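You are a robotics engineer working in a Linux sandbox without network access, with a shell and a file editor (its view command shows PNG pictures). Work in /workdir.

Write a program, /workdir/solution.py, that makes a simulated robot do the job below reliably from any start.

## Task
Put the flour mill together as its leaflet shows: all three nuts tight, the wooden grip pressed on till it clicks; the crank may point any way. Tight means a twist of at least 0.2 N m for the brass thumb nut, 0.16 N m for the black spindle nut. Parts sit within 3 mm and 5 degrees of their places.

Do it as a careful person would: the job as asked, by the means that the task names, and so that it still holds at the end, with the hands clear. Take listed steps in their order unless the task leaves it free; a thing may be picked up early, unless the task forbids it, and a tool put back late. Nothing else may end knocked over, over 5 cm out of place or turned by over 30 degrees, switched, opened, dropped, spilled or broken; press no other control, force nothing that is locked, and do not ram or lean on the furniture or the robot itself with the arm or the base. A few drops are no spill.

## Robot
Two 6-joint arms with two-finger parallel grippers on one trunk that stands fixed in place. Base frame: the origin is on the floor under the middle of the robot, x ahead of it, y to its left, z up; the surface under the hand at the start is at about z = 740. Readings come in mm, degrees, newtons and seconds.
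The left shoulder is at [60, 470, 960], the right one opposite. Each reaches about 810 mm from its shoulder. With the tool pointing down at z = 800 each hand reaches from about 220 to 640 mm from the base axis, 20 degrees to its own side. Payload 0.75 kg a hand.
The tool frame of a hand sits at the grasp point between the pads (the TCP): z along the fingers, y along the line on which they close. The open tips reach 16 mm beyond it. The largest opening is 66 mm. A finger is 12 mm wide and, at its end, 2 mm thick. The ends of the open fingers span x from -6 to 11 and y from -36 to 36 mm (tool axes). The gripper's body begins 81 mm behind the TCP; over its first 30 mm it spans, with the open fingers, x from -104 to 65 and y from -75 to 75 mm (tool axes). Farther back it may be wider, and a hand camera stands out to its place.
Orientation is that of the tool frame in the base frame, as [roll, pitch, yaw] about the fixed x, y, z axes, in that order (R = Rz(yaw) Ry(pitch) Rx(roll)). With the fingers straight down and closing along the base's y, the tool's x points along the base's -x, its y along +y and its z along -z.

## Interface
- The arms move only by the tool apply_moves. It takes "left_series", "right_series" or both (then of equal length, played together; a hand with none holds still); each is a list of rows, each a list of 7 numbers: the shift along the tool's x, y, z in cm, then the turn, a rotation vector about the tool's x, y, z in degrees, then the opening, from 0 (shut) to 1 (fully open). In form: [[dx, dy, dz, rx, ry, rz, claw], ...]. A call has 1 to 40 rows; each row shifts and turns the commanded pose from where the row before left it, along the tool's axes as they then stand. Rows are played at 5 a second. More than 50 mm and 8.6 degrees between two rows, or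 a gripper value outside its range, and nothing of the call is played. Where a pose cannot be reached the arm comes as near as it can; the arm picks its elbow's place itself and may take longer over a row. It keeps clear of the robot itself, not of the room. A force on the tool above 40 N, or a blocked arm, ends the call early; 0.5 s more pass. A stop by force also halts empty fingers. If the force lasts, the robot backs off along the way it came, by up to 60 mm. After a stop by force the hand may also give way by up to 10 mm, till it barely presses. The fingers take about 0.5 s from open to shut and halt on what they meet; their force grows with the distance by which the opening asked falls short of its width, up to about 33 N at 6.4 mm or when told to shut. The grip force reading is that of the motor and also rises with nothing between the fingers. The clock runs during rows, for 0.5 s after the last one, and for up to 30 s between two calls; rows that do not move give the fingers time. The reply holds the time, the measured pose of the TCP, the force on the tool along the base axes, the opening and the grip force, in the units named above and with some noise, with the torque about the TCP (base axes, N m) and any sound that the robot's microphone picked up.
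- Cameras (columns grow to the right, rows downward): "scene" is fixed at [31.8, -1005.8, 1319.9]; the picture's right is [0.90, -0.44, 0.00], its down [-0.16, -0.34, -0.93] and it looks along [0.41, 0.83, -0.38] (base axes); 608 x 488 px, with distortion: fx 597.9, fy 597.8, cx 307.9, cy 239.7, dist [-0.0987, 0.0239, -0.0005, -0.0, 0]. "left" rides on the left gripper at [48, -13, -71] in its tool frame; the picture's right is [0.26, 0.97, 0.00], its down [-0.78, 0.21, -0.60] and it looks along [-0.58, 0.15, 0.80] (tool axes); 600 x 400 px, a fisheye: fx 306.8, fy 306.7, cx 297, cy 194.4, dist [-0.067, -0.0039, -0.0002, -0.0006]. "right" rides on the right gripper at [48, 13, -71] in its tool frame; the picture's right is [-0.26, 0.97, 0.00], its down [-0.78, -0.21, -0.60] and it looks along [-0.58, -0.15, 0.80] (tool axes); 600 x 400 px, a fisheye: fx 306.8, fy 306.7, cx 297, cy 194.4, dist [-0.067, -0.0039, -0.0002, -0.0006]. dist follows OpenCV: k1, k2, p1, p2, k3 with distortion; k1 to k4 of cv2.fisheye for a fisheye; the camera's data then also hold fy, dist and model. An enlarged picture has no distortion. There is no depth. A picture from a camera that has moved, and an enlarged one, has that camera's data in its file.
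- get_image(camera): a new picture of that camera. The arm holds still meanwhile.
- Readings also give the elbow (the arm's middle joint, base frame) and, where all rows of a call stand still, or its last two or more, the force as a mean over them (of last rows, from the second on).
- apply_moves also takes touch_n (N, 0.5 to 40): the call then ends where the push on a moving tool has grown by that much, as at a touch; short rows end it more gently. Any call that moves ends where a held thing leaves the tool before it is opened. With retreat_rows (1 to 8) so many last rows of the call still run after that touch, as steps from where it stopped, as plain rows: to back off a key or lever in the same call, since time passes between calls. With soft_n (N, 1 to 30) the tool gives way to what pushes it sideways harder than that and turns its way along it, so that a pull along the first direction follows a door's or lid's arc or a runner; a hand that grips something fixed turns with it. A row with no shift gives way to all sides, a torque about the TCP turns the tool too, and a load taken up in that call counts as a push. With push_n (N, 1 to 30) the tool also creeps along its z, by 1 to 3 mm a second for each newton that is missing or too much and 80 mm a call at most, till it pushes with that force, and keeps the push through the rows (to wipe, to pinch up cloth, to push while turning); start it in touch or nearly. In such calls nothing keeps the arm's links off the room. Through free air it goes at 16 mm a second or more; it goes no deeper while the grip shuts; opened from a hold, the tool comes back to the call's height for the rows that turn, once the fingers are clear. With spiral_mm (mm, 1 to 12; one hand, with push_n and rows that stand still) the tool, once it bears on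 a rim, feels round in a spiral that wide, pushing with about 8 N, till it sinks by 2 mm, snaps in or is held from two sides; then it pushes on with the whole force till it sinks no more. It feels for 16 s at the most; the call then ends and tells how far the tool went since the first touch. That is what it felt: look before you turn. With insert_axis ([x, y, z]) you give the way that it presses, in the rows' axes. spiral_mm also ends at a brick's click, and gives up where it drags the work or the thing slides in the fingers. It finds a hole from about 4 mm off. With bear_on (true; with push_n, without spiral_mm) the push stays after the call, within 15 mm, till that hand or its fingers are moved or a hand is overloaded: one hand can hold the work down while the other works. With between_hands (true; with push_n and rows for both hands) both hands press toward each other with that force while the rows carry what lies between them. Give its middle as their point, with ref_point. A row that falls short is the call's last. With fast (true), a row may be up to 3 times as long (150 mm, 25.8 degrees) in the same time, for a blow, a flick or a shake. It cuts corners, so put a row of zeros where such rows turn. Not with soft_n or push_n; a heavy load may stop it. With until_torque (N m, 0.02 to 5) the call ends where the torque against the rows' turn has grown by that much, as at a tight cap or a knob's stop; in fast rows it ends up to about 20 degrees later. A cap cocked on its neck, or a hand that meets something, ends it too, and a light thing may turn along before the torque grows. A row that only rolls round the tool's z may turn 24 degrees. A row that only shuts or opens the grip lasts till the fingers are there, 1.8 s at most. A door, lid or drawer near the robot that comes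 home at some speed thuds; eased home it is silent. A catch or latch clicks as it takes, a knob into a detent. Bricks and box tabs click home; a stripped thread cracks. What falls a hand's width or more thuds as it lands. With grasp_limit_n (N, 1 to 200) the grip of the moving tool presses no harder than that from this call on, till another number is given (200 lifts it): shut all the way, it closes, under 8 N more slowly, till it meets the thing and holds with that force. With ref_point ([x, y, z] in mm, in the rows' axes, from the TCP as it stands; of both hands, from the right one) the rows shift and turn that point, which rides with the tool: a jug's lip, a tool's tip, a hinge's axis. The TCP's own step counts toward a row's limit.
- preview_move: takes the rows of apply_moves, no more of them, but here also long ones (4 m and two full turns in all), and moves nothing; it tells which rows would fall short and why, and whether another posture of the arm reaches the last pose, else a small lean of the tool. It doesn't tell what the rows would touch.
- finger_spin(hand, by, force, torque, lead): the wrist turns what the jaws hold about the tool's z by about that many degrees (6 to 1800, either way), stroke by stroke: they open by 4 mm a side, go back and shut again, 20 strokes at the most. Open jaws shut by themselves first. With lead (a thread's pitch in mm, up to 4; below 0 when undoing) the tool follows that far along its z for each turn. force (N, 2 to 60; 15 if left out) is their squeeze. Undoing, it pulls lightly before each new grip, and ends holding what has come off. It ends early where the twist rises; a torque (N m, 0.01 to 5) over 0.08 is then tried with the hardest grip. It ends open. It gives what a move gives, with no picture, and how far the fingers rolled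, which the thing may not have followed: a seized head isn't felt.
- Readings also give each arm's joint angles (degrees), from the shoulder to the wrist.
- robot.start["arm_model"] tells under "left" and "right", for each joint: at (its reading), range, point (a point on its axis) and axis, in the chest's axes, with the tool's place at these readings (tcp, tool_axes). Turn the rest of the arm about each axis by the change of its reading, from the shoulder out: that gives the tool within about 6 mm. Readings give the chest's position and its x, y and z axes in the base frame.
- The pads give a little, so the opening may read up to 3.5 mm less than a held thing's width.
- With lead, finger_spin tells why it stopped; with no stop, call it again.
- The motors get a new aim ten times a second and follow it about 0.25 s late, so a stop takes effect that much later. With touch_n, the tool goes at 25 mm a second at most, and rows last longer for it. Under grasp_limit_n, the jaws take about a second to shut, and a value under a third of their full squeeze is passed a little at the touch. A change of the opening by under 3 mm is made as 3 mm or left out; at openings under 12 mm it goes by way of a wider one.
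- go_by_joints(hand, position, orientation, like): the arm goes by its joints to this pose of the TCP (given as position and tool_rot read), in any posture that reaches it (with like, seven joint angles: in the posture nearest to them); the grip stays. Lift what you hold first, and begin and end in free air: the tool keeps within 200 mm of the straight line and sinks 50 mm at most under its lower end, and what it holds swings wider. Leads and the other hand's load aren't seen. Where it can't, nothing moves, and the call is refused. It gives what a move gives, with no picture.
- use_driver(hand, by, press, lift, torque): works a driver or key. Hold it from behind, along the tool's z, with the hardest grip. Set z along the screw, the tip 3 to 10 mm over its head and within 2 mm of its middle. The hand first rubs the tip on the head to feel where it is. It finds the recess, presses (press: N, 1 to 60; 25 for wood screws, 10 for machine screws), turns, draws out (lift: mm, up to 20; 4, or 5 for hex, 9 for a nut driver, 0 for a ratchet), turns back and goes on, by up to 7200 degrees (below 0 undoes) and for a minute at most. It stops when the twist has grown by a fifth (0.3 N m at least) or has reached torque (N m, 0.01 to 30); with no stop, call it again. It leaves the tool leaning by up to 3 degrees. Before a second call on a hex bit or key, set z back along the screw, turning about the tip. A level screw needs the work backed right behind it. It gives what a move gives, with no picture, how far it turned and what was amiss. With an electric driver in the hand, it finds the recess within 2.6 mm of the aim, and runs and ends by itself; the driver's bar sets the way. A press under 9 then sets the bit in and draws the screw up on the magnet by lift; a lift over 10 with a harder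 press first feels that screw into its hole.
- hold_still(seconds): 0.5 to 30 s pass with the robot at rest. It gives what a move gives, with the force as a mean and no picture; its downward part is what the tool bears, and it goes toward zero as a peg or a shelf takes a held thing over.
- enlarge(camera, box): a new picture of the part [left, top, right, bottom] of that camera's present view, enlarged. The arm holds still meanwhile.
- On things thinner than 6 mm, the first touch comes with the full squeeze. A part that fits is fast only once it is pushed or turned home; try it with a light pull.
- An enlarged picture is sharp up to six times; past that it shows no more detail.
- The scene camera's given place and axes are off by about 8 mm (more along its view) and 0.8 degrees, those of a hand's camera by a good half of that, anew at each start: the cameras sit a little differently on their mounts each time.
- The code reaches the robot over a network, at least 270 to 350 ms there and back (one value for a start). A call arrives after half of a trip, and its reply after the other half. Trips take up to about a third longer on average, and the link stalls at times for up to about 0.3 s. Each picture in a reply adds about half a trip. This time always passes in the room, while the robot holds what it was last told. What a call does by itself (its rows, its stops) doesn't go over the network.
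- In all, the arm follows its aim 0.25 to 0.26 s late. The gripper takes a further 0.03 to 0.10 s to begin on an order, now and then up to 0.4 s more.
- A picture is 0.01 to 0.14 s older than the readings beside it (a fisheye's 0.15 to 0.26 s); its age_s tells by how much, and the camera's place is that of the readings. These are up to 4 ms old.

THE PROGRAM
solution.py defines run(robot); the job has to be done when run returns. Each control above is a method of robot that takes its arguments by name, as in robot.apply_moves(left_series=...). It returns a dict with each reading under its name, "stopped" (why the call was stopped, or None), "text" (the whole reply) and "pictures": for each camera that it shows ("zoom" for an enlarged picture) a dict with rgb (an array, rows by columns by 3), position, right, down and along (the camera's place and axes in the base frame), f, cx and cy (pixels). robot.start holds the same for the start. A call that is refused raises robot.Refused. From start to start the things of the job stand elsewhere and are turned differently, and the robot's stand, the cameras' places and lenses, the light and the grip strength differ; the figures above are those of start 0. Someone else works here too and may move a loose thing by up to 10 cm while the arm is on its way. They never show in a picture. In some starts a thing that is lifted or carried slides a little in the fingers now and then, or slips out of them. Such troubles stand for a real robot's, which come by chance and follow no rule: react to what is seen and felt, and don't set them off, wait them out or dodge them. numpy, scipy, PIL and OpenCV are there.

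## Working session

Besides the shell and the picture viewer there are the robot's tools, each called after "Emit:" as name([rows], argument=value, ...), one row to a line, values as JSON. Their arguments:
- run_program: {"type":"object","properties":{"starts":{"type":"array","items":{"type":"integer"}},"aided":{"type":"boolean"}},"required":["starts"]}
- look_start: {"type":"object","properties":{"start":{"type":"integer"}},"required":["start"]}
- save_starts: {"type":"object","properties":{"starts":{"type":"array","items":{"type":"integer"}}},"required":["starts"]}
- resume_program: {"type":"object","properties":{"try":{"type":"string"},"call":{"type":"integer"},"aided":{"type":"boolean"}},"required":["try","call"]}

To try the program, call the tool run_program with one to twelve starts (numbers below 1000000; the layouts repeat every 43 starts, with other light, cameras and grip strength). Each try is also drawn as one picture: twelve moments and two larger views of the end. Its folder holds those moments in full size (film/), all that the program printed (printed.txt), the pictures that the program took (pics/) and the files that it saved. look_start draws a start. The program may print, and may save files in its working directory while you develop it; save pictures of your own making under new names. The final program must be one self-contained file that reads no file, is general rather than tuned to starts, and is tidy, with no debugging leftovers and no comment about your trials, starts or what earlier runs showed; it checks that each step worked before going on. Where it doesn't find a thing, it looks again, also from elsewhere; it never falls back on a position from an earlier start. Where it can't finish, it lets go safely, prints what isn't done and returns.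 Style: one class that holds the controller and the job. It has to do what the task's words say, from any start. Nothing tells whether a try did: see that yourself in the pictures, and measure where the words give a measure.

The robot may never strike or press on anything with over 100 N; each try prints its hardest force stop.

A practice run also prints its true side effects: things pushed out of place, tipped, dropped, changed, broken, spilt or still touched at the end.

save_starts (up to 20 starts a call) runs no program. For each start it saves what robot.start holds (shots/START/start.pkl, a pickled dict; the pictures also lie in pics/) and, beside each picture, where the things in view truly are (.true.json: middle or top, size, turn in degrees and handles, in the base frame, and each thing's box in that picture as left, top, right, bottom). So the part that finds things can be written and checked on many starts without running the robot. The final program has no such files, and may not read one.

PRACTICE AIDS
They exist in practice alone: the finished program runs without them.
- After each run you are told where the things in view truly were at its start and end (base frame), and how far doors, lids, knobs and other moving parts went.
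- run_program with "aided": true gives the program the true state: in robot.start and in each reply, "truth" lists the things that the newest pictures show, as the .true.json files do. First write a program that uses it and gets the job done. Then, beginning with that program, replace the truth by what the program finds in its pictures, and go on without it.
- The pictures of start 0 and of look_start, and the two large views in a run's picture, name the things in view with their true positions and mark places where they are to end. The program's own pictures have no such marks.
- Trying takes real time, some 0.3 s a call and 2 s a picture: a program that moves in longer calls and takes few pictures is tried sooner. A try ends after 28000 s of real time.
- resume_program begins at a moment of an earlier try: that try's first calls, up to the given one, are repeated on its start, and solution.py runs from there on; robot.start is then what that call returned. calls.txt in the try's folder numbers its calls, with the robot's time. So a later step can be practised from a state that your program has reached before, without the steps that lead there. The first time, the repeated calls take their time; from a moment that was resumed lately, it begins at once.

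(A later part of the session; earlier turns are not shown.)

```bash
cd /workdir && cat src/a_geometry* src/b_parts*
```

```text
from functools import lru_cache
from itertools import combinations, product
from types import SimpleNamespace as Record

import cv2
import numpy as np
from scipy.optimize import milp
from scipy.spatial import ConvexHull
from scipy.spatial.transform import Rotation

X, Y, Z = np.eye(3)
inv = np.linalg.inv
norm = np.linalg.norm


# ---------------------------------------------------------------- frames (4 x 4; mm and degrees)

def frame(shift=(0, 0, 0), turn=(0, 0, 0)):
    pose = np.eye(4)
    pose[:3, :3] = cv2.Rodrigues(np.radians(np.array(turn, float)))[0]
    pose[:3, 3] = shift
    return pose


def flat(x, y, z, yaw=0.0):
    return frame((x, y, z), (0, 0, yaw))


def nudge(pose, six):
    """The pose shifted and turned about its own origin, along the axes of its parent."""
    moved = frame(turn=six[3:]) @ pose
    moved[:3, 3] = pose[:3, 3] + six[:3]
    return moved


def nudges(pose, sixes):
    moved = np.tile(pose, (len(sixes), 1, 1))
    moved[:, :3, :3] = Rotation.from_rotvec(sixes[:, 3:], degrees=True).as_matrix() @ pose[:3, :3]
    moved[:, :3, 3] += sixes[:, :3]
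    return moved


def gap(pose, start):
    """The six numbers that nudge start to pose."""
    turn = Rotation.from_matrix(pose[:3, :3] @ start[:3, :3].T).as_rotvec(degrees=True)
    return np.r_[pose[:3, 3] - start[:3, 3], turn]


def carry(pose, points):
    return np.asarray(points, float) @ pose[:3, :3].T + pose[:3, 3]


def heading(pose):
    return np.degrees(np.arctan2(pose[1, 0], pose[0, 0]))


def lean(pose):
    return np.degrees(np.arccos(np.clip(pose[2, 2], -1, 1)))


def bearing(vector):
    return np.degrees(np.arctan2(vector[1], vector[0]))


def pointing(position, yaw, tilt=0.0):
    """A tool pose with the fingers down, tipped forward by tilt; the camera trails and looks toward yaw."""
    return flat(*position, yaw) @ frame(turn=(0, 180 - tilt, 0))


def lever(axes, origin):
    """Takes a nudge along these axes and about this origin to a twist about the base's origin."""
    return np.block([[axes, np.radians(np.cross(origin, axes.T).T)], [np.zeros((3, 3)), axes]])


def wrap(angle, period=360.0):
    return (angle + period / 2) % period - period / 2


# ---------------------------------------------------------------- shapes: edges to match, solids that hide

def shape(*pieces, lines=(), walls=(), solids=()):
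    """Joins pieces; lines are (points, tangents), walls are cone sides that show as silhouettes."""
    return Record(lines=[*lines, *(k for p in pieces for k in p.lines)],
                  walls=[*walls, *(k for p in pieces for k in p.walls)],
                  solids=[*solids, *(k for p in pieces for k in p.solids)])


def path(corners, closed=False):
    corners = np.array(corners, float)
    ends = np.roll(corners, -1, 0) if closed else corners[1:]
    lines = []
    for a, b in zip(corners, ends):
        count = max(int(norm(b - a) / 0.5), 1)
        along = (np.arange(count)[:, None] + 0.5) / count
        lines.append((a + along * (b - a), np.tile((b - a) / norm(b - a), (count, 1))))
    return shape(lines=lines)


def circle(radius, z, at=(0, 0), span=(0, 360)):
    angle = np.radians(np.arange(*span, np.degrees(0.5 / radius)))
    cos, sin = np.cos(angle), np.sin(angle)
    return shape(lines=[(np.c_[at[0] + radius * cos, at[1] + radius * sin, 0 * cos + z], np.c_[-sin, cos, 0 * cos])])


def hull(points):
    corners = np.array(points, float)
    return shape(solids=[Record(corners=corners, planes=np.unique(ConvexHull(corners).equations.round(5), axis=0))])


def level(outline, z):
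    return [(x, y, z) for x, y in outline]


def prism(outline, low, high):
    return shape(path(level(outline, low), True), path(level(outline, high), True),
                 *(path([(x, y, low), (x, y, high)]) for x, y in outline),
                 hull(level(outline, low) + level(outline, high)))


def oblong(x0, x1, y0, y1):
    return [(x0, y0), (x1, y0), (x1, y1), (x0, y1)]


def block(x0, x1, y0, y1, z0, z1):
    return hull(level(oblong(x0, x1, y0, y1), z0) + level(oblong(x0, x1, y0, y1), z1))


def rounded(corners, radii):
    """A convex outline, given anticlockwise, with its corners rounded."""
    corners, points = np.array(corners, float), []
    for before, corner, after, radius in zip(np.roll(corners, 1, 0), corners, np.roll(corners, -1, 0), radii):
        back, on = (before - corner) / norm(before - corner), (after - corner) / norm(after - corner)
        centre = corner + radius * (back + on) / np.sqrt(1 - (back @ on) ** 2)
        first = np.radians(bearing(-back) - 90)
        points += [centre + radius * np.array([np.cos(a), np.sin(a)])
                   for a in np.linspace(first, first + np.arccos(-back @ on), 7)]
    return points


def hexagon(flats):
    return [(flats / 3 ** 0.5 * np.cos(a), flats / 3 ** 0.5 * np.sin(a)) for a in np.arange(6) * np.pi / 3]


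def turned(outer, bore=None, rings=(), at=(0, 0)):
    """A body of revolution from (radius, height) lists; rings are the circles that show as edges."""
    outer = np.array(outer, float)
    bore = np.array(bore or [(0, outer[0, 1]), (0, outer[-1, 1])], float)
    walls = [(*at, *a, *b) for a, b in zip(outer, outer[1:]) if b[1] - a[1] > 3]
    return shape(*(circle(r, z, at) for r, z in rings), walls=walls,
                 solids=[Record(planes=None, at=np.array(at, float), outer=outer, bore=bore)])


def outline(model, eye):
    """Points and tangents of the model's edges and silhouettes, for an eye in the model's frame."""
    lines = list(model.lines)
    for x, y, r0, z0, r1, z1 in model.walls:
        away = np.hypot(eye[0] - x, eye[1] - y)
        cos = (r0 + (r1 - r0) / (z1 - z0) * (eye[2] - z0)) / max(away, 1e-6)
        for side in (-1, 1) if abs(cos) < 1 else ():
            angle = np.arctan2(eye[1] - y, eye[0] - x) + side * np.arccos(cos)
            lines += path([(x + r * np.cos(angle), y + r * np.sin(angle), z) for r, z in ((r0, z0), (r1, z1))]).lines
    return np.vstack([k[0] for k in lines]), np.vstack([k[1] for k in lines])


def hidden(model, points, eye, margin):
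    """Which points the model, grown by margin, hides from the eye (all in the model's frame)."""
    ray = eye - points
    mask = np.zeros(len(points), bool)
    for solid in model.solids:
        planes = solid.planes
        if planes is None:
            (x, y), r = solid.at, solid.outer[:, 0].max()
            planes = np.array([[1, 0, 0, -x - r], [-1, 0, 0, x - r], [0, 1, 0, -y - r], [0, -1, 0, y - r],
                               [0, 0, 1, -solid.outer[-1, 1]], [0, 0, -1, solid.outer[0, 1]]])
        rate = ray @ planes[:, :3].T
        rate[np.abs(rate) < 1e-9] = 1e-9
        cut = (margin - points @ planes[:, :3].T - planes[:, 3]) / rate
        enter = np.where(rate < 0, cut, 0).max(1).clip(0)
        leave = np.where(rate > 0, cut, 1).min(1).clip(None, 1)
        met = np.flatnonzero(enter < leave)
        if solid.planes is None and len(met):
            steps = enter[met, None] + (leave - enter)[met, None] * np.linspace(0, 1, 24)
            probe = points[met, None] + steps[..., None] * ray[met, None]
            radius = norm(probe[..., :2] - solid.at, axis=-1)
            bore = np.interp(probe[..., 2], solid.bore[:, 1], solid.bore[:, 0])
            beyond = radius > np.interp(probe[..., 2], solid.outer[:, 1], solid.outer[:, 0]) + margin
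            met = met[~beyond.all(1) & ~((radius < bore - margin) & (bore > 0)).all(1)]
        mask[met] = True
    return mask


def distance(model, points, hollow=False):
    """A lower bound on how far each point lies outside the model's solids (below 0 inside); bores count if hollow."""
    least = np.full(len(points), np.inf)
    for solid in model.solids:
        if solid.planes is None:
            radius, z = norm(points[:, :2] - solid.at, axis=1), points[:, 2]
            away = np.max([radius - np.interp(z, solid.outer[:, 1], solid.outer[:, 0]),
                           z - solid.outer[-1, 1], solid.outer[0, 1] - z], 0)
            if hollow:
                away = np.maximum(away, 0.5 * (np.interp(z, solid.bore[:, 1], solid.bore[:, 0]) - radius))
        else:
            away = (points @ solid.planes[:, :3].T + solid.planes[:, 3]).max(1)
        least = np.minimum(least, away)
    return least


def skeleton(model):
    """Points a few millimetres apart on the model's edges and sides."""
    return np.vstack([outline(model, 1e4 * eye)[0][::6] for eye in (X, Y)])


BONES = {kind: skeleton(model) for kind, model in SHAPES.items()}


def part(kind, seat=(0, 0, 0), gates=(), width=0, spot=(0, 0, 0), period=0, on="body", way=Z, **special):
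    """How a part is held and where it goes.

    Its shape repeats every period degrees (0: round). The fingers close on width, over spot, whose z is how low they
    go. It comes to its seat on another part from along way, and enters something at each gate's distance from there.
    Where the fingers have no room it may slide home by itself, from as high as drop. A nut meets its thread that far
    out, and is tight at its torque. A loose part may sag by some degrees. It counts as put on when it is that near,
    and as seen when the share least of its edges shows. Once it has fallen it may lie tipped by any angle of rests.
    """
    usual = dict(tilts=(0, 15, 25, 35, 45), yaws=(0, 180), keyed=period, drop=0, thread=0, torque=0, sag=0, near=2.5, least=0.5,
                 rests=(0,))
    return Record(kind=kind, seat=seat, gates=gates, width=width, spot=spot, period=period, on=on, way=way,
                  **{**usual, **special})


PARTS = {
    "body": part("body", period=360, least=0.6),
    "drawer": part("drawer", (-30, 0, 12), [106], 15, (-61, 0, 10), 360, way=0.017 * Z - X, yaws=[0], tilts=[11]),
    "grey stone": part("grey stone", (0, 0, 56), [134], 56, (0, 0, 4), drop=48, least=0.4, rests=(0, 90)),
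    "bush": part("bush", (0, 0, 74), [116], 18, (0, 0, 1.5), drop=48, rests=(0, 90)),
    "shaft": part("shaft", (0, 0, 83), [107], 18, (0, 0, 62), 60, keyed=0, tilts=(25, 35, 45), drop=48, least=0.42, rests=(0, 90)),
    "beige stone": part("beige stone", (0, 0, -9), [105, 23], 56, (0, 0, 6), 60, "shaft", drop=32, rests=(0, 90)),
    "casing": part("casing", (0, 0, 56), [134, 38], 11, (0, 34, 29), tilts=(45, 50, 55), drop=24, rests=(0, 90, 180)),
    "hopper": part("hopper", (0, 0, 95), [95, 6], 2, (0, 50, 30), tilts=(0, 10, 20)),
    "pillar 1": part("pillar", (0, 64, 56), [102], 18, (0, 0, 68), drop=48, rests=(0, 90)),
    "pillar 2": part("pillar", (0, -64, 56), [102], 18, (0, 0, 68), drop=48, rests=(0, 90)),
    "bridge": part("bridge", (0, 0, 138), [41, 29, 20], 30, (0, 0, -1), 180, yaws=[90]),
    "thumb nut 1": part("thumb nut", (0, 64, 145.5), [13], 26, (0, 0, 4), tilts=[0], thread=6, torque=0.2, rests=(0, 90, 180)),
    "thumb nut 2": part("thumb nut", (0, -64, 145.5), [13], 26, (0, 0, 4), tilts=[0], thread=6, torque=0.2, rests=(0, 90, 180)),
    "crank": part("crank", (0, 0, 84), [12], 25, (0, -24, 2), 360, "shaft", yaws=(90, -90), keyed=60, sag=6),
    "spindle nut": part("spindle nut", (0, 0, 179), [11], 34, (0, 0, 5), tilts=[0], thread=8.2, torque=0.16, rests=(0, 90, 180)),
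    "grip": part("grip", (0, -76, 12), [18], 26, (0, 0, 22), on="crank", tilts=(0, 15, 25), near=6, least=0.4, rests=(0, 85)),
}
HANDS = ("left", "right")
TABLE = 740
PAD = np.array([1.0, 0, 9])  # the point of the tool between the pads that takes a part
TIP = np.array([2.5, 0, 16])  # the middle of the shut fingers' ends
DOCK = (400, 10, 60)         # x, y and heading of the mill that leave room in front of it for the drawer
BENCH = (305, 0, 62)         # x, y and heading at which both hands reach the mill from straight above
SITES = [(320, 280), (320, 360), (320, 200), (440, 520)]  # free spots on the table, to the left and likewise to the right
PLATFORM = (170, 857)        # front and top of the robot's own stand
ROUNDS = [([(560, 170), (560, 310), (560, -170), (560, -310)], 400),  # spots to overlook, and from how far
          ([(x, side * y) for side in (1, -1) for x, y in ((640, 120), (640, 260), (500, 400), (470, 240), (470, 80))], 330),
          ([(300, side * y) for side in (1, -1) for y in (30, 170, 320)], 380),
          ([(x, side * 540) for side in (1, -1) for x in (330, 560)], 400)]


def rise(tilt):
    """How far the pads' point lies over the ends of the fingers when the tool is tilted."""
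    return (TIP[2] - PAD[2]) * abs(np.cos(np.radians(tilt))) + 6 * abs(np.sin(np.radians(tilt)))


def resting(kind, tipped):
    """The pose of a shape that rests on the plane z = 0, tipped over by an angle."""
    pose = frame(turn=(0, tipped, 0))
    points = carry(pose, BONES[kind])
    if tipped:
        pose[:3, 3] = -(points[:, 0].min() + points[:, 0].max()) / 2, 0, -points[:, 2].min()
    return pose


def overlap(first, second):
    """Whether two things, each with a kind and a pose, would take up the same room."""
    apart = norm((first.pose - second.pose)[:3, 3] * [1, 1, 0.5])
    return apart < 15 or apart < 220 and any(
        distance(SHAPES[a.kind], carry(inv(a.pose) @ b.pose, BONES[b.kind])).min() < -3.5 for a, b in ((first, second), (second, first)))


def clearance(things, points):
    """How far each point lies outside all of these things."""
    return np.min([np.inf + points[:, 0], *(distance(SHAPES[thing.kind], carry(inv(thing.pose), points)) for thing in things)], 0)


def hovering(kind, pose, things):
    """How far a shape would float over the boards and things that could bear it, or be sunk in the table."""
    points = carry(pose, BONES[kind])
    low = points[:, 2].min() - TABLE
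    return max(-low, min(low - 10, clearance(things, points).min()))


def best_choice(guesses, kinds):
    """The guesses with the best scores in all, such that none overlap and no kind comes up more often than in kinds."""
    if not guesses:
        return []
    limits = [([guess.kind == kind for guess in guesses], kinds.count(kind)) for kind in SHAPES]
    limits += [([guess is a or guess is b for guess in guesses], 1) for a, b in combinations(guesses, 2)
               if overlap(a, b) or norm(a.pose[:2, 3] - b.pose[:2, 3]) < 20]
    rows, most = zip(*limits)
    taken = milp([0.3 - guess.score for guess in guesses], integrality=1, bounds=(0, 1),
                 constraints=(np.array(rows, float), 0, most)).x
    return [guess for guess, share in zip(guesses, taken) if share > 0.5]
```

```bash
cd /workdir && cat src/b_shapes.py src/c_pictures.py
```

```text
@lru_cache(None)
def fingers(width):
    """Both fingers in the tool's frame."""
    pieces = []
    for side in (-1, 1):
        def spots(*points):
            return [(x + 2.8, side * (width / 2 + y), z) for x, y, z in points]
        pieces += [path(spots((5, -0.1, 16), (-5, -0.1, 16), (-23.7, 5.1, -34))),
                   path(spots((5, 1.1, 16), (13.2, 22.5, -29))),
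                   hull(spots((5, 0.4, 16), (-5, 0.4, 16), (5, 1, 16), (-5, 1, 16), (-36, 9, -68), (-36, 36, -68),
                              (19, 36, -60), (20, 7, -50), (20, 7, -68))),
                   hull(spots((19, 7, -48), (19, 40, -48), (30, 7, -53), (30, 40, -53), (33, 7, -68), (33, 40, -68),
                              (19, 7, -68), (19, 40, -68)))]
    return shape(*pieces)


@lru_cache(None)
def gripper(width):
    """The room that a hand takes up: fingers, rail, camera, motor, housing and wrist."""
    sections = ((-4, 8, 0, 2, 16), (-27, 17, 4, 24, -35), (-33, 27, 6, 28, -50), (-25, 19, 7, 28, -75))
    return shape(*(hull([(x, side * (width / 2 + y), z) for x0, x1, y0, y1, z in sections for x, y in oblong(x0, x1, y0, y1)])
                   for side in (-1, 1)),
                 block(-29, 18, -76, 76, -100, -76), block(-37, 29, -76, 76, -100, -96), block(18, 65, -28, 28, -94, -71),
                 block(-104, 15, -30, 30, -150, -100), block(-40, 40, -40, 40, -230, -130))


def rod(radius, y, top):
    return turned([(radius, 56), (radius, top - 2), (0.65 * radius, top)], rings=[(0.65 * radius, top), (radius, 56)], at=(0, y))


def nut(radius, collar, shoulder, height, bore):
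    return turned([(collar, 0), (collar, shoulder - 0.01), (radius, shoulder), (radius, height - 1), (radius - 0.7, height)],
                  [(bore, 0), (bore, height)], [(radius, shoulder), (radius - 0.4, height - 0.2), (bore, height), (collar, 0), (bore, 0)])


def plate(corners, low, high):
    return shape(path(level(corners, low), True), path(level(corners, high), True),
                 hull(level(corners[::3], low) + level(corners[::3], high)))


MOUTH = path([(-67, -30, 12.3), (-67, -30, 43.2), (-67, 30, 43.2), (-67, 30, 12.3)], True)
SHAPES = {
    "body": shape(
        MOUTH, path(level(oblong(-67, 67, -79, 79), 56), True),
        *(path(level(oblong(-68, 68, -80, 80), z), True) for z in (5, 44.6, 55.2)),
        *(path([(x, y, 12), (x, y, 44)]) for x, y in oblong(-67, 67, -78.3, 78.3)),
        block(-66.8, 66.8, -78, 78, 4, 55.9), block(-68, 68, -80, 80, 45, 55.2),
        rod(4, 0, 190.3), rod(3, 64, 158.6), rod(3, -64, 158.6)),
    "drawer": shape(
        prism(oblong(-45.3, -38, -34, 34), 0.3, 34.8), block(-68, -45, -7.5, 7.5, 11, 26),
        path(level(oblong(-38, 68, -27.8, 27.8), 28.1)), path(level(oblong(-38, 64.4, -24.2, 24.2), 28.1)),
        path(level(oblong(-38, 68, -27.8, 27.8), 0.3)), *(path([(68, y, 0), (68, y, 28)]) for y in (-27.8, 27.8)),
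        block(-38, 68, -27.8, -24.2, 0, 28), block(-38, 68, 24.2, 27.8, 0, 28), block(64.4, 68, -27.8, 27.8, 0, 28),
        block(-38, 68, -27.8, 27.8, 0, 3)),
    "grey stone": turned([(28, 0), (28, 18)], [(4.5, 0), (4.5, 18)], [(28, 0.9), (28, 17.5), (4.5, 16.8)]),
    "bush": turned([(9, 0), (9, 8.3), (8.3, 9)], [(4.5, 0), (4.5, 9)], [(9, 0.7), (9, 8.3), (8.3, 9), (5.5, 9), (4.5, 8)]),
    "shaft": shape(prism(hexagon(20.2), 0, 14), prism(hexagon(13.3), 84, 96),
                   turned([(9, 14), (9, 83.2), (8.2, 84)], rings=[(9, 83.2), (4.4, 96), (4.4, 0)])),
    "beige stone": shape(turned([(28, 0), (28, 20)], [(11, 0), (11, 20)], [(28, 0.6), (28, 19)]),
                         path(level(hexagon(21.2), 20), True)),
    "casing": turned([(40, 0), (40, 42)], [(29.2, 0), (29.2, 40), (31.4, 42)], [(40, 0.2), (40, 42), (31.4, 42), (29.2, 40)]),
    "hopper": turned([(32, 0), (32, 5), (51, 28), (51, 41)], [(13.4, 0), (13.4, 5), (49.3, 29), (49.3, 41)],
                     [(51, 41), (49.3, 41), (51, 28), (49.3, 29), (13.4, 5)]),
    "pillar": turned([(9, 0), (9, 81.5), (8.5, 82)], [(3.5, 0), (3.5, 82)], [(9, 0.5), (9, 81.5), (3.5, 81), (3.5, 1)]),
    "bridge": shape(prism(oblong(-15, 15, -78, 78), 0, 8), circle(9.6, 8), circle(3.6, 8, (0, 64)), circle(3.6, 8, (0, -64))),
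    "crank": shape(plate(rounded([(-11.1, -87), (11.1, -87), (14.1, 14), (-14.1, 14)], [10.7, 10.7, 6.7, 6.7]), 0.2, 12),
                   path(level(hexagon(14.2), 12), True), turned([(4, 12), (4, 29), (3, 30)], rings=[(3, 30)], at=(0, -76))),
    "thumb nut": nut(13, 7, 4.5, 14, 3.6),
    "spindle nut": nut(16.7, 9, 4.8, 17, 4.5),
    "grip": turned([(10, 0), (10, 20), (13, 23), (13, 35.5), (9, 38), (3, 40)], rings=[(10, 0.2), (13, 23), (13, 35.5)]),
}


# ---------------------------------------------------------------- pictures

BLURS = (1.5, 2, 3, 4, 6, 8, 12)
SCATTER = np.vstack([np.zeros(6), np.random.default_rng(0).normal(size=(4000, 6))])


def camera_pose(picture):
    pose = np.eye(4)
    pose[:3, :3] = Rotation.from_matrix(np.c_[picture["right"], picture["down"], picture["along"]]).as_matrix()
    pose[:3, 3] = picture["position"]
    return pose


def make_view(picture, camera):
    return Record(camera=camera, rgb=np.asarray(picture["rgb"], np.float32), blurred={}, grains={},
                  f=np.array([picture["f"], picture.get("fy", picture["f"])], np.float32),
                  centre=np.array([picture["cx"], picture["cy"]], np.float32),
                  model=picture.get("model"), dist=np.array(picture.get("dist", ()), np.float32))


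def project(view, points):
    """Pixels of points given in the camera's frame."""
    x, y, z = points[..., 0], points[..., 1], points[..., 2]
    if view.model == "fisheye":
        off = np.hypot(x, y) + 1e-6
        angle = np.arctan2(off, z)
        scale = angle / off * (1 + angle ** 2 * np.polyval(view.dist[::-1], angle ** 2))
    else:
        scale = 1 / np.maximum(z, 1e-2)
        if view.model:
            square = np.minimum((x * x + y * y) * scale * scale, 1)
            scale = scale * (1 + square * (view.dist[0] + square * view.dist[1]))
    return points[..., :2] * scale[..., None] * view.f + view.centre


def inside(view, pixels, border):
    height, width = view.rgb.shape[:2]
    u, v = pixels[..., 0], pixels[..., 1]
    within = (u > border) & (v > border) & (u < width - 1 - border) & (v < height - 1 - border)
    if view.model == "fisheye":
        within &= np.hypot(u - view.centre[0], v - view.centre[1]) < 0.95 * view.f[0]
    return within


def read(image, pixels):
    pixels = pixels.astype(np.float32).reshape(len(pixels), -1, 2)
    return cv2.remap(image, pixels, None, cv2.INTER_LINEAR, borderMode=cv2.BORDER_REPLICATE)


def normals(view, pose, points, tangents):
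    pixels = project(view, carry(pose, points))
    along = project(view, carry(pose, points + 0.5 * tangents)) - pixels
    step = norm(along, axis=-1)
    return pixels, along[..., ::-1] * [1, -1] / (step[..., None] + 1e-9), step


def visible(view, model, pose, others, spacing=4.0):
    """Edge samples in plain sight; others are (shape, pose, margin), all poses in the camera's frame."""
    points, tangents = outline(model, inv(pose)[:3, 3])
    pixels, _, step = normals(view, pose, points, tangents)
    step = np.where(inside(view, pixels, 4) & (carry(pose, points)[:, 2] > 5), np.minimum(step, spacing), 0)
    keep = np.diff(np.floor(np.cumsum(step) / spacing), prepend=0) > 0
    points, tangents = points[keep], tangents[keep]
    for other, place, margin in [(model, pose, -0.3), *others]:
        into = inv(place)
        keep = ~hidden(other, carry(into @ pose, points), into[:3, 3], margin)
        points, tangents = points[keep], tangents[keep]
    return points, tangents


def blurred(view, blur):
    if blur not in view.blurred:
        view.blurred[blur] = cv2.GaussianBlur(view.rgb, (0, 0), blur)
    return view.blurred[blur]


def grain(view, blur):
    """Edge directions as (cos, sin) of the double angle, near unit length on any clear edge."""
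    if blur not in view.grains:
        image = np.log(blurred(view, blur) + 25)
        dx, dy = (cv2.Sobel(image, -1, *order, scale=blur / 8) for order in ((1, 0), (0, 1)))
        xx, yy, xy = (dx * dx).sum(-1), (dy * dy).sum(-1), (dx * dy).sum(-1)
        view.grains[blur] = np.dstack([xx - yy, 2 * xy]) / (xx + yy + 0.035 ** 2)[..., None]
    return view.grains[blur]


def agreement(view, poses, points, tangents, blur):
    """For each of many poses, how well the picture's edges run along the samples (1 at best)."""
    field, scores = grain(view, blur), []
    points, ahead = points.astype(np.float32), (points + tangents).astype(np.float32)
    for first in range(0, len(poses), 1000):
        batch = np.asarray(poses[first:first + 1000], np.float32)
        turn, shift = batch[:, :3, :3].transpose(0, 2, 1), batch[:, None, :3, 3]
        pixels = project(view, points @ turn + shift)
        along = project(view, ahead @ turn + shift) - pixels
        seen = read(field, pixels)
        u, v = along[..., 0], along[..., 1]
        score = (seen[..., 0] * (v * v - u * u) - 2 * seen[..., 1] * u * v) / (u * u + v * v + 1e-9)
        scores.append((score * inside(view, pixels, 1)).mean(1))
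    return np.concatenate(scores)


def nearest_edges(view, pixels, normal, reach):
    """Offsets along the normals to the likeliest edge within reach, and how clear each is (0 to 1)."""
    blur = max(1, round(reach / 5))
    across = np.arange(-reach - blur, reach + blur + 0.01, blur / 2)
    grid = (pixels[:, None, None] + across[:, None, None] * normal[:, None, None]
            + np.arange(-3, 4, 1.5)[:, None] * (normal[:, ::-1] * [1, -1])[:, None, None])
    profile = read(blurred(view, blur), grid).reshape(len(pixels), len(across), -1, 3).mean(2)
    slope = norm(profile[:, 2:] - profile[:, :-2], axis=-1)
    clear = slope / (slope + 1.5 + 0.02 * profile[:, 1:-1].mean(-1))
    peak = (slope[:, 1:-1] >= slope[:, :-2]) & (slope[:, 1:-1] > slope[:, 2:])
    worth = peak * clear[:, 1:-1] ** 2 * np.exp(-0.5 * (across[2:-2] / reach * 1.2) ** 2)
    row, best = np.arange(len(pixels)), worth.argmax(1) + 1
    before, top, after = slope[row, best - 1], slope[row, best], slope[row, best + 1]
    between = (0.5 * (before - after) / (before - 2 * top + after - 1e-9)).clip(-1, 1)
    return across[best + 1] + between * blur / 2, np.where(worth.max(1) > 0, clear[row, best], 0)


def slopes(view, pose, points, tangents):
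    """The samples' pixels and normals, and how far a nudge of the pose moves each along its normal."""
    pixels, normal, _ = normals(view, pose, points, tangents)
    spots = carry(pose, points)
    pull = np.array([((project(view, spots + 0.1 * axis) - pixels) * normal).sum(-1) for axis in np.eye(3)]).T / 0.1
    return pixels, normal, np.c_[pull, np.radians(np.cross(spots - pose[:3, 3], pull))]


def peaks(scores, places, count, apart):
    """Indices of the best scores whose places lie some way apart."""
    order, found = np.argsort(-scores)[:3000], []
    while len(order) and len(found) < count:
        found.append(order[0])
        order = order[norm(places[order] - places[order[0]], axis=1) > apart]
    return found


def align(view, model, pose, others, covariance):
    """Fits a shape to the picture's edges, round a pose in the camera's frame whose nudge has this covariance.

    The nudge is basis @ unknowns, where the unknowns had unit variance and now have the covariance given back.
    """
    points, tangents = visible(view, model, pose, others)
    if len(points) < 12:
        return None
    basis = np.linalg.cholesky(covariance + np.diag([0.03] * 3 + [0.01] * 3) ** 2)
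    effects = slopes(view, pose, points, tangents)[2] @ basis
    powers, axes = np.linalg.eigh(effects.T @ effects / len(points))
    basis, spans = basis @ axes, np.sqrt(np.maximum(powers, 1e-9))
    few = slice(None, None, len(points) // 100 + 1)
    blurs = [blur for blur in BLURS if np.prod(2 * np.floor(3 * spans / blur + 0.3) + 1) > 2000]
    blurs = BLURS[:len(blurs) + 1][::-1]
    pool = SCATTER * np.minimum(1.3, 3 * spans / blurs[0])
    for blur in (blurs[0], *blurs):
        scores = agreement(view, nudges(pose, pool @ basis.T), points[few], tangents[few], blur) - 0.006 * (pool ** 2).sum(1)
        seeds = pool[peaks(scores, pool * spans, 12, 1.5 * blur)]
        pool = (seeds[:, None] + SCATTER[:120] * np.minimum(0.7, 0.6 * blur / spans)).reshape(-1, 6)
    fits = [refine(view, model, pose, others, basis, seed, 8) for seed in seeds[:3]]
    best = max(fits, key=merit)
    return max([best] + [refine(view, model, pose, others, basis, best.unknowns, reach) for reach in (8, 24)], key=merit)


def merit(fit):
    return fit.score - 0.006 * fit.unknowns @ fit.unknowns


def refine(view, model, pose, others, basis, unknowns, reach):
    scale = view.f[0] / norm(pose[:3, 3])
    finest, noise = max(2.0, 0.55 * scale), np.hypot(0.5, 0.12 * scale)
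    for number, reach in enumerate(np.geomspace(max(reach, 1.5 * finest), finest, 5)):
        placed = nudge(pose, basis @ unknowns)
        if number in (0, 3):
            points, tangents = visible(view, model, placed, others)
        if len(points) < 12:
            return Record(score=0.0, count=0, unknowns=unknowns, basis=basis, covariance=np.eye(6), pose=placed)
        pixels, normal, rows = slopes(view, placed, points, tangents)
        offsets, clear = nearest_edges(view, pixels, normal, reach)
        rows, change = rows @ basis, np.zeros(6)
        for width in np.array([0.7, 0.5, 0.4, 0.4]) * reach:
            weights = (clear / noise / (1 + ((offsets - rows @ change) / width) ** 2)) ** 2 / max(1, len(points) / 80)
            information = np.eye(6) + rows.T @ (weights[:, None] * rows)
            change = np.linalg.solve(information, rows.T @ (weights * offsets) - unknowns)
        unknowns = unknowns + change
    placed = nudge(pose, basis @ unknowns)
    score = agreement(view, [placed], points, tangents, 1.5 if scale < 4 else 2)[0]
    return Record(score=score, count=len(points), unknowns=unknowns, basis=basis, covariance=inv(information), pose=placed)


def sweep(view, model, rest, period, camera, allowed, others):
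    """Likely poses of a shape anywhere in an enlarged picture that allowed(spots) permits, the best first.

    The shape lies as the pose rest has it, but for a level shift and a turn that repeats every period degrees.
    """
    eye, into, level = camera[:3, 3], inv(camera), rest[2, 3]
    height, width = view.rgb.shape[:2]

    def ground(pixels):
        rays = np.c_[(pixels - view.centre) / view.f, np.ones(len(pixels))] @ camera[:3, :3].T
        return eye + rays * ((level - eye[2]) / np.minimum(rays[:, 2], -0.05))[:, None]

    def polished(pose):
        points, tangents = visible(view, model, into @ pose, others, 7)
        share = len(points) / max(len(visible(view, model, into @ pose, [], 7)[0]), 1)
        if len(points) < 8:
            return 0, pose
        for size in (blur, blur / 2):
            batch = nudges(pose, SCATTER[:150] * [size / scale, size / scale, 2, 0.5, 0.5, 50 * size / radius * bool(period)])
            score = agreement(view, into @ batch, points, tangents, max(size / 2, 1.5))
            pose = batch[score.argmax()]
        return score.max() * share ** 0.3, pose

    middle = ground(np.array([[width / 2, height / 2]]))[0]
    scale = view.f[0] / norm(middle - eye)
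    radius = scale * norm(carry(rest, skeleton(model))[:, :2], axis=1).max()
    blur = min(BLURS[1:], key=lambda size: abs(np.log(size * 13 / radius)))
    spots = ground(np.mgrid[0:width:1.3 * blur, 0:height:1.3 * blur].reshape(2, -1).T)
    spots = spots[allowed(spots)]
    poses, scores = [np.zeros((0, 4, 4))], [[]]
    for turn in np.arange(0, period or 1, np.degrees(1.5 * blur / radius)) if len(spots) else ():
        points, tangents = visible(view, model, into @ flat(*middle[:2], 0, bearing(middle - eye) + turn) @ rest, [])
        few = slice(None, None, len(points) // 70 + 1)
        batch = nudges(rest, np.c_[spots[:, :2], 0 * spots, bearing((spots - eye).T) + turn])
        score = agreement(view, into @ batch, points[few], tangents[few], blur)
        best = np.argsort(-score)[:600 if period < 90 else 100]
        poses.append(batch[best])
        scores.append(score[best])
    poses = np.concatenate(poses)
    places = np.c_[poses[:, :2, 3], poses[:, :2, 1] * (30 if period > 90 else 0)]
    found = [polished(pose) for pose in poses[peaks(np.concatenate(scores), places, 30, 8)]]
    return [pose for score, pose in sorted(found, key=lambda pair: -pair[0]) if score > 0.25]
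```

```bash
cd /workdir && cat src/d_arms.py src/e_core.py
```

```text
# ---------------------------------------------------------------- the arms' kinematics

MOTORS = [0, 1, 3, 4, 5, 6]
SAG = np.array([0, -1.05, -0.45, 0, 0, 0])          # aim less angle of a joint in the middle of its play
PLAY = np.array([0.1, 0.72, 0.3, 0.12, 0.15, 0.15])  # friction holds a joint this far to either side
REACH = 594                                          # from the shoulder to the wrist
WRIST = 200                                          # from the wrist to the TCP
FLAWS = np.array([1, 1, 1, 2.5, 2.5, 2.5, 4, 4, 3, 1, 2, 10, 10] + [0.6] * 3 + [0.12] * 3)
DRIFT = slice(13, 19)


def reading(reply, hand):
    pose = frame(reply[hand + "_position"])
    pose[:3, :3] = Rotation.from_euler("xyz", reply[hand + "_tool_rot"], degrees=True).as_matrix()
    return pose


def make_arm(start, hand):
    model, chest, tool = start["arm_model"][hand], frame(start["chest position"]), np.eye(4)
    chest[:3, :3] = np.transpose(start["chest axes"])
    tool[:3, :3], tool[:3, 3] = Rotation.from_matrix(np.transpose(model["tool_axes"])).as_matrix(), model["tcp"]
    axes = np.array(model["axis"])[MOTORS] @ chest[:3, :3].T
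    pivots, rest = carry(chest, np.array(model["point"])[MOTORS]), np.array(model["at"])[MOTORS]
    return Record(rest=rest, pivots=pivots, axes=axes / norm(axes, axis=1)[:, None], tool=chest @ tool,
                  shoulder=pivots[1], mount=inv(reading(start, hand)) @ camera_pose(start["pictures"][hand]),
                  joints=rest, read=reading(start, hand), slack=np.zeros(6), strain=np.zeros(6),
                  flaws=np.zeros(len(FLAWS)), opening=66.0, width=66.0, held=None)


def forward(arm, joints):
    """The tool's pose as the motors read it, and how each of the arm's flaws nudges it.

    The flaws are the joints' offsets (so the first six columns are the Jacobian), a shift of the arm's foot,
    the give of four joints under weight, and a drift that stands for the rest.
    """
    pose, pivots, axes = np.eye(4), [], []
    for pivot, axis, angle in zip(arm.pivots, arm.axes, joints - arm.rest):
        pivots.append(carry(pose, pivot))
        axes.append(pose[:3, :3] @ axis)
        turn = frame(turn=axis * angle)
        turn[:3, 3] = pivot - turn[:3, :3] @ pivot
        pose = pose @ turn
    pose, pivots, axes = pose @ arm.tool, np.array(pivots), np.array(axes)
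    jacobian = np.vstack([np.radians(np.cross(axes, pose[:3, 3] - pivots)).T, axes.T])
    loads = np.cross(axes, carry(pose, -0.6 * WRIST * Z) - pivots)[:, 2] / 1000
    return pose, np.c_[jacobian, np.eye(6, 3), (jacobian * loads)[:, 1:5], np.eye(6)]


def inverse(arm, goal, joints, flaws):
    for _ in range(20):
        pose, effects = forward(arm, joints)
        step = np.linalg.lstsq(effects[:, :6], gap(goal, nudge(pose, effects @ flaws)), rcond=1e-3)[0]
        joints = joints + step * min(1, 15 / (abs(step).max() + 1e-9))
        if abs(step).max() < 0.005:
            break
    return joints


def overreach(arm, pose):
    """How far the wrist lies beyond the arm's reach, measured level."""
    offset = carry(pose, -WRIST * Z) - arm.shoulder
    return norm(offset[:2]) - np.sqrt(max(REACH ** 2 - offset[2] ** 2, 0))


def wrist_state(arm, pose):
    """By how many degrees the tool has to tip down to keep clear of a straight wrist, and the wrist's roll."""
    offset = carry(pose, -WRIST * Z) - arm.shoulder
    upper, fore, span = norm(arm.pivots[2] - arm.shoulder), norm(arm.pivots[4] - arm.pivots[2]), norm(offset)
    dip = np.arccos(min((span ** 2 + fore ** 2 - upper ** 2) / (2 * span * fore), 1)) - np.arcsin(offset[2] / span)
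    forearm = (flat(0, 0, 0, bearing(offset)) @ frame(turn=(0, np.degrees(dip), 0)))[:3, :3]
    _, aside, up = pose[:3, 2] @ forearm
    hinge = np.cross(forearm[:, 0], pose[:3, 2]) @ pose[:3, :3]
    return np.degrees(0.24 - 3 * aside ** 2 + up), bearing((hinge[1], hinge[0]))


def outward(arm, pose):
    return bearing(pose[:3, 3] - arm.shoulder)


def facing(pose):
    """The yaw of a tool pose, as pointing takes it."""
    return bearing(pose[:3, 1]) - 90


def viewpoint(arm, target, yaw, tilt, away):
    """The tool pose from which the hand's camera looks straight at a target that far away."""
    pose = pointing((0, 0, 0), yaw, tilt)
    pose[:3, 3] = target - carry(pose @ arm.mount, away * Z)
    return pose


def blend(arm, start, goal, share, position):
    """A tool pose at a position, turned part of the way from start to goal; the wrist rolls the way that it can."""
    yaws = [outward(arm, pose) + wrap(facing(pose) - outward(arm, pose)) for pose in (start, goal)]
    first, last = (flat(0, 0, 0, -yaw) @ pose for pose, yaw in zip((start, goal), yaws))
    pose = flat(0, 0, 0, yaws[0] + share * (yaws[1] - yaws[0])) @ frame(turn=share * gap(last, first)[3:]) @ first
    pose[:3, 3] = position
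    return pose


def other(hand):
    return HANDS[hand == "left"]


class Setback(Exception):
    """A step did not work out."""


class MillAssembler:
    """Keeps a Kalman filter over arms, cameras and parts, and puts the mill together by it."""

    def __init__(self, robot):
        self.robot, self.reply = robot, robot.start
        self.items, self.covariance, self.places = {}, np.zeros((0, 0)), {}
        self.seated, self.fallen, self.done, self.clicked = set(), set(), [], False
        self.arms = {hand: make_arm(robot.start, hand) for hand in HANDS}
        self.lenses = {camera: make_view(picture, camera + " camera") for camera, picture in robot.start["pictures"].items()}
        self.enter("scene camera", None, camera_pose(robot.start["pictures"]["scene"]), [8] * 3 + [0.7] * 3)
        for hand, arm in self.arms.items():
            self.enter(hand, None, None, FLAWS)
            self.enter(hand + " camera", hand, arm.mount, [4.5] * 3 + [0.4] * 3)
            self.enter(hand + " fingers", hand, np.eye(4), [0.2] * 3 + [0.1] * 3)
        self.note(robot.start)

    # ------------------------------------------------------------ what is where

    def enter(self, name, parent, pose, spread):
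        """Starts afresh what is known of an item: its pose on its parent and the deviations of that."""
        if name in self.items:
            slots = self.items[name].slots
        else:
            slots = len(self.covariance) + np.arange(len(spread))
            self.covariance = np.pad(self.covariance, (0, len(spread)))
        self.items[name] = Record(parent=parent, pose=pose, slots=slots, lost=False)
        self.covariance[slots] = self.covariance[:, slots] = 0
        self.loosen(name, spread)

    def loosen(self, name, spread):
        slots = self.items[name].slots
        self.covariance[slots, slots] += np.square(spread)

    def locate(self, name):
        """An item's pose in the base frame, and the twist that each unknown of the filter gives it."""
        item, twist = self.items[name], np.zeros((6, len(self.covariance)))
        if name in HANDS:
            arm = self.arms[name]
            pose = nudge(arm.read, arm.effects @ arm.flaws)
            twist[:, item.slots] = lever(np.eye(3), pose[:3, 3]) @ arm.effects
            return pose, twist
        parent, twist = self.locate(item.parent) if item.parent else (np.eye(4), twist)
        pose = parent @ item.pose
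        twist[:, item.slots] += lever(parent[:3, :3], pose[:3, 3])
        return pose, twist

    def pose(self, name):
        return self.locate(name)[0]

    def lose(self, name):
        """Notes that a part is no longer where it was last seen."""
        self.enter(name, None, self.pose(name), [0] * 6)
        self.items[name].lost = True
        self.seated.discard(name)

    def known(self, name):
        return name is None or name in self.items and not self.items[name].lost and self.known(self.items[name].parent)

    def parts(self):
        return [name for name in PARTS if self.known(name)]

    def model(self, name):
        if name in PARTS:
            return SHAPES[PARTS[name].kind]
        return fingers(round(self.arms[self.items[name].parent].width, 1))

    # ------------------------------------------------------------ seeing

    def shoot(self, camera, points=None, least=150):
        """A new picture, enlarged round these points of the base frame if any are given."""
        if points is None:
            picture = self.robot.get_image(camera=camera)["pictures"][camera]
        else:
            whole = self.lenses[camera]
            size = np.array(whole.rgb.shape[1::-1])
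            pixels = project(whole, carry(inv(self.pose(camera + " camera")), points)).clip(0, size)
            half = np.clip((np.ptp(pixels, axis=0).max() + 30) / 2, least / 2, 160)
            middle = ((pixels.min(0) + pixels.max(0)) / 2).clip(half, size - half)
            box = [int(edge) for edge in (*(middle - half), *(middle + half))]
            picture = self.robot.enlarge(camera=camera, box=box)["pictures"]["zoom"]
        if camera in HANDS:
            self.track(camera, camera_pose(picture) @ inv(self.arms[camera].mount))
        return make_view(picture, camera + " camera")

    def screens(self, view, but):
        """All that may hide something in a view, as (shape, pose in the camera's frame, margin)."""
        into = inv(self.pose(view.camera))
        things = [(self.model(name), into @ self.pose(name), -0.3) for name in self.parts() if name != but]
        for hand in HANDS:
            if view.camera != hand + " camera":
                things.append((gripper(round(self.arms[hand].width)), into @ self.pose(hand), 1.0))
            elif but != hand + " fingers":
                things.append((self.model(hand + " fingers"), into @ self.pose(hand), 1.0))
        return things

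    def fit(self, view, name, jolt=0):
        """Fits an item to a picture as far as the filter, and a jolt, allow; also tells how its unknowns nudge the item."""
        (camera, camera_twist), (pose, twist) = self.locate(view.camera), self.locate(name)
        effects = inv(lever(camera[:3, :3], pose[:3, 3])) @ (twist - camera_twist)
        own = effects[:, self.items[name].slots] * jolt
        return align(view, self.model(name), inv(camera) @ pose, self.screens(view, name),
                     effects @ self.covariance @ effects.T + own @ own.T), effects

    def match(self, view, name, jolt=None):
        """Fits an item to a picture and, if its edges are there, learns from it; tells whether they were.

        A jolt is how far the item may have moved since it was last seen; it counts only if it fits much better.
        """
        (fit, effects), least = self.fit(view, name), PARTS[name].least if name in PARTS else 0.5
        if not fit or name == "body" and fit.count < 60:
            return False
        if jolt is not None and merit(fit) < 0.75:
            wide = self.fit(view, name, jolt)[0]
            if wide.score >= least and merit(wide) > merit(fit) + 0.06 and wide.count > (400 if name == "body" else 70):
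                self.loosen(name, jolt)
                fit = wide
        if fit.score >= least:
            gain = self.covariance @ effects.T @ inv(fit.basis).T
            self.covariance -= gain @ (np.eye(6) - fit.covariance) @ gain.T
            change = gain @ fit.unknowns
            for key, item in self.items.items():
                if key in HANDS:
                    self.arms[key].flaws += change[item.slots]
                else:
                    item.pose = nudge(item.pose, change[item.slots])
        return fit.score >= least

    def jolt(self, name):
        """How far a part may move unseen: a little in the fingers, more on the table, not at all on the mill."""
        parent = self.items[name].parent
        return [7, 1, 7, 4, 12, 4] if parent in HANDS else None if parent else self.on_table(name, self.pose(name), 8, 0.5, 8)

    def on_table(self, name, pose, shift, height, turn):
        """The deviations of a loose part's pose; one that has fallen may lie askew."""
        tilt = 0.05 + 0.3 * turn * (PARTS[name].kind in self.fallen)
        return [shift, shift, height, tilt, tilt, turn * bool(PARTS[name].period or 30 < lean(pose) < 150)]

    def look(self, camera, name, framed=(), also=(), spots=()):
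        """Takes a picture, enlarged round what shows of a part, of the framed ones and round some points.

        Matches all these parts and the ones given also; tells whether the first, which alone may have moved, was seen.
        """
        lens, into = self.lenses[camera], inv(self.pose(camera + " camera"))
        points = [carry(self.pose(key), visible(lens, self.model(key), into @ self.pose(key), self.screens(lens, key), 2)[0])
                  for key in (name, *framed)]
        if not sum(map(len, points)):
            return False
        view = self.shoot(camera, np.vstack([*points, *spots]), 100)
        seen = self.match(view, name, None if self.items[name].parent == other(camera) else self.jolt(name))
        for key in (*framed, *also):
            self.match(view, key)
        return seen

    # ------------------------------------------------------------ moving

    def track(self, hand, read):
        arm, drift = self.arms[hand], self.items[hand].slots[DRIFT]
        moved = gap(read, arm.read)
        kept = np.exp(-norm(moved[:3]) / 150 - norm(moved[3:]) / 40 - 0.005)
        arm.flaws[DRIFT] *= kept
        self.covariance[drift] *= kept
        self.covariance[:, drift] *= kept
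        self.covariance[drift, drift] += (1 - kept ** 2) * FLAWS[DRIFT] ** 2
        arm.read, arm.joints = read, inverse(arm, read, arm.joints, 0 * FLAWS)
        arm.effects = forward(arm, arm.joints)[1]

    def note(self, reply):
        self.reply = reply
        self.clicked |= any(sound in str(reply.get("heard")) for sound in ("snap", "click"))
        for hand, arm in self.arms.items():
            arm.joints, arm.width = np.array(reply[hand + "_joint angles"])[MOTORS], reply[hand + "_width"]
            self.track(hand, reading(reply, hand))

    def play(self, paths, rest=1, contact=False, **options):
        """Leads each hand through its poses, a row each, with the play of the joints taken up beforehand.

        In contact, what an arm falls short by is kept as its strain; the next move in free air lets that go.
        """
        series, plans = {}, {}
        for hand, poses in paths.items():
            arm = self.arms[hand]
            joints, slack, rows = arm.joints, arm.slack, []
            aim = joints + slack + arm.strain
            for number, pose in enumerate(poses, 1):
                ahead = inverse(arm, pose, joints, arm.flaws)
                joints, slack = ahead, np.clip(slack + 5 * (ahead - joints), -PLAY, PLAY)
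                former, aim = aim, joints + slack + arm.strain * (1 if contact else 1 - number / len(poses))
                rows.append(gap(inv(forward(arm, former + SAG)[0]) @ forward(arm, aim + SAG)[0], np.eye(4)))
            series[hand], plans[hand] = np.array(rows), (arm.joints, aim, slack)
        pieces = np.ceil(np.max([np.maximum(norm(rows[:, :3], axis=1) / 48, norm(rows[:, 3:], axis=1) / 8.4)
                                 for rows in series.values()], 0)).astype(int).clip(1)
        series = {hand: np.vstack([np.repeat(rows / pieces[:, None], pieces, 0), np.zeros((rest, 6))]) / [10, 10, 10, 1, 1, 1]
                  for hand, rows in series.items()}
        for first in range(0, pieces.sum() + rest, 40):
            self.note(self.robot.apply_moves(**options, **{
                hand + "_series": [[*row, self.arms[hand].opening / 66] for row in rows[first:first + 40].tolist()]
                for hand, rows in series.items()}))
            upset = self.reply["stopped"] or "out of reach" in self.reply["text"]
            if upset:
                break
        for hand, (before, aim, slack) in plans.items():
            arm = self.arms[hand]
            lag = 0 * aim if upset else aim - arm.joints
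            sliding = (abs(slack) == PLAY) & (abs(arm.joints - before) > 0.3) & (not upset)
            arm.slack = np.where(sliding, slack, lag.clip(-PLAY, PLAY))
            arm.strain = (lag - arm.slack) * contact
            jacobian = arm.effects[:, :6]
            way = jacobian[:3] @ (aim - before)
            overshoot = min(way @ jacobian[:3] @ arm.strain, 0) * way / (way @ way + 1e-9)
            arm.strain -= np.linalg.lstsq(jacobian, np.r_[overshoot, 0, 0, 0], rcond=1e-3)[0]
        return not upset

    def route(self, hand, waypoints, pace):
        """Poses a row apart through the waypoints, easing in and out and kept within reach."""
        arm, corners = self.arms[hand], [self.pose(hand), *waypoints]
        marks = [0]
        for start, goal in zip(corners, waypoints):
            turn = 10 * norm(gap(blend(arm, start, goal, 0.1, 0), start)[3:])
            marks.append(marks[-1] + max(norm(gap(goal, start)[:3]) / pace, turn / 6.5, 1e-6))
        share, poses = np.linspace(0, 1, int(1.25 * marks[-1]) + 3)[1:], []
        for mark in marks[-1] * (share - np.sin(2 * np.pi * share) / (4 * np.pi) * min(1, 5 / (marks[-1] + 3))):
            leg = min(np.searchsorted(marks, mark), len(waypoints)) - 1
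            start, goal, part = corners[leg], corners[leg + 1], (mark - marks[leg]) / (marks[leg + 1] - marks[leg])
            pose = blend(arm, start, goal, part, (start + part * (goal - start))[:3, 3])
            for _ in range(3):
                sideways = flat(0, 0, 0, outward(arm, pose))[:3, 1]
                pose = nudge(pose, np.r_[0, 0, 0, 0.8 * sideways * max(wrist_state(arm, pose)[0] - 3, 0)])
            inward = (arm.shoulder - carry(pose, -WRIST * Z)) * [1, 1, 0]
            pose[:3, 3] += inward / norm(inward) * max(overreach(arm, pose) - 4, 0)
            poses.append(pose)
        return poses

    def move(self, goals, pace=30.0, **options):
        paths = {hand: self.route(hand, waypoints, pace) for hand, waypoints in goals.items()}
        count = max(map(len, paths.values()))
        return self.play({hand: [poses[int(np.ceil((k + 1) * len(poses) / count)) - 1] for k in range(count)]
                          for hand, poses in paths.items()}, **options)

    def squeeze(self, **openings):
        """Sets the opening of one hand or both, in mm."""
        for hand, opening in openings.items():
            self.arms[hand].opening = float(np.clip(opening, 0, 66))
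        self.note(self.robot.apply_moves(**{hand + "_series": [[0] * 6 + [self.arms[hand].opening / 66]] * 2 for hand in openings}))
```

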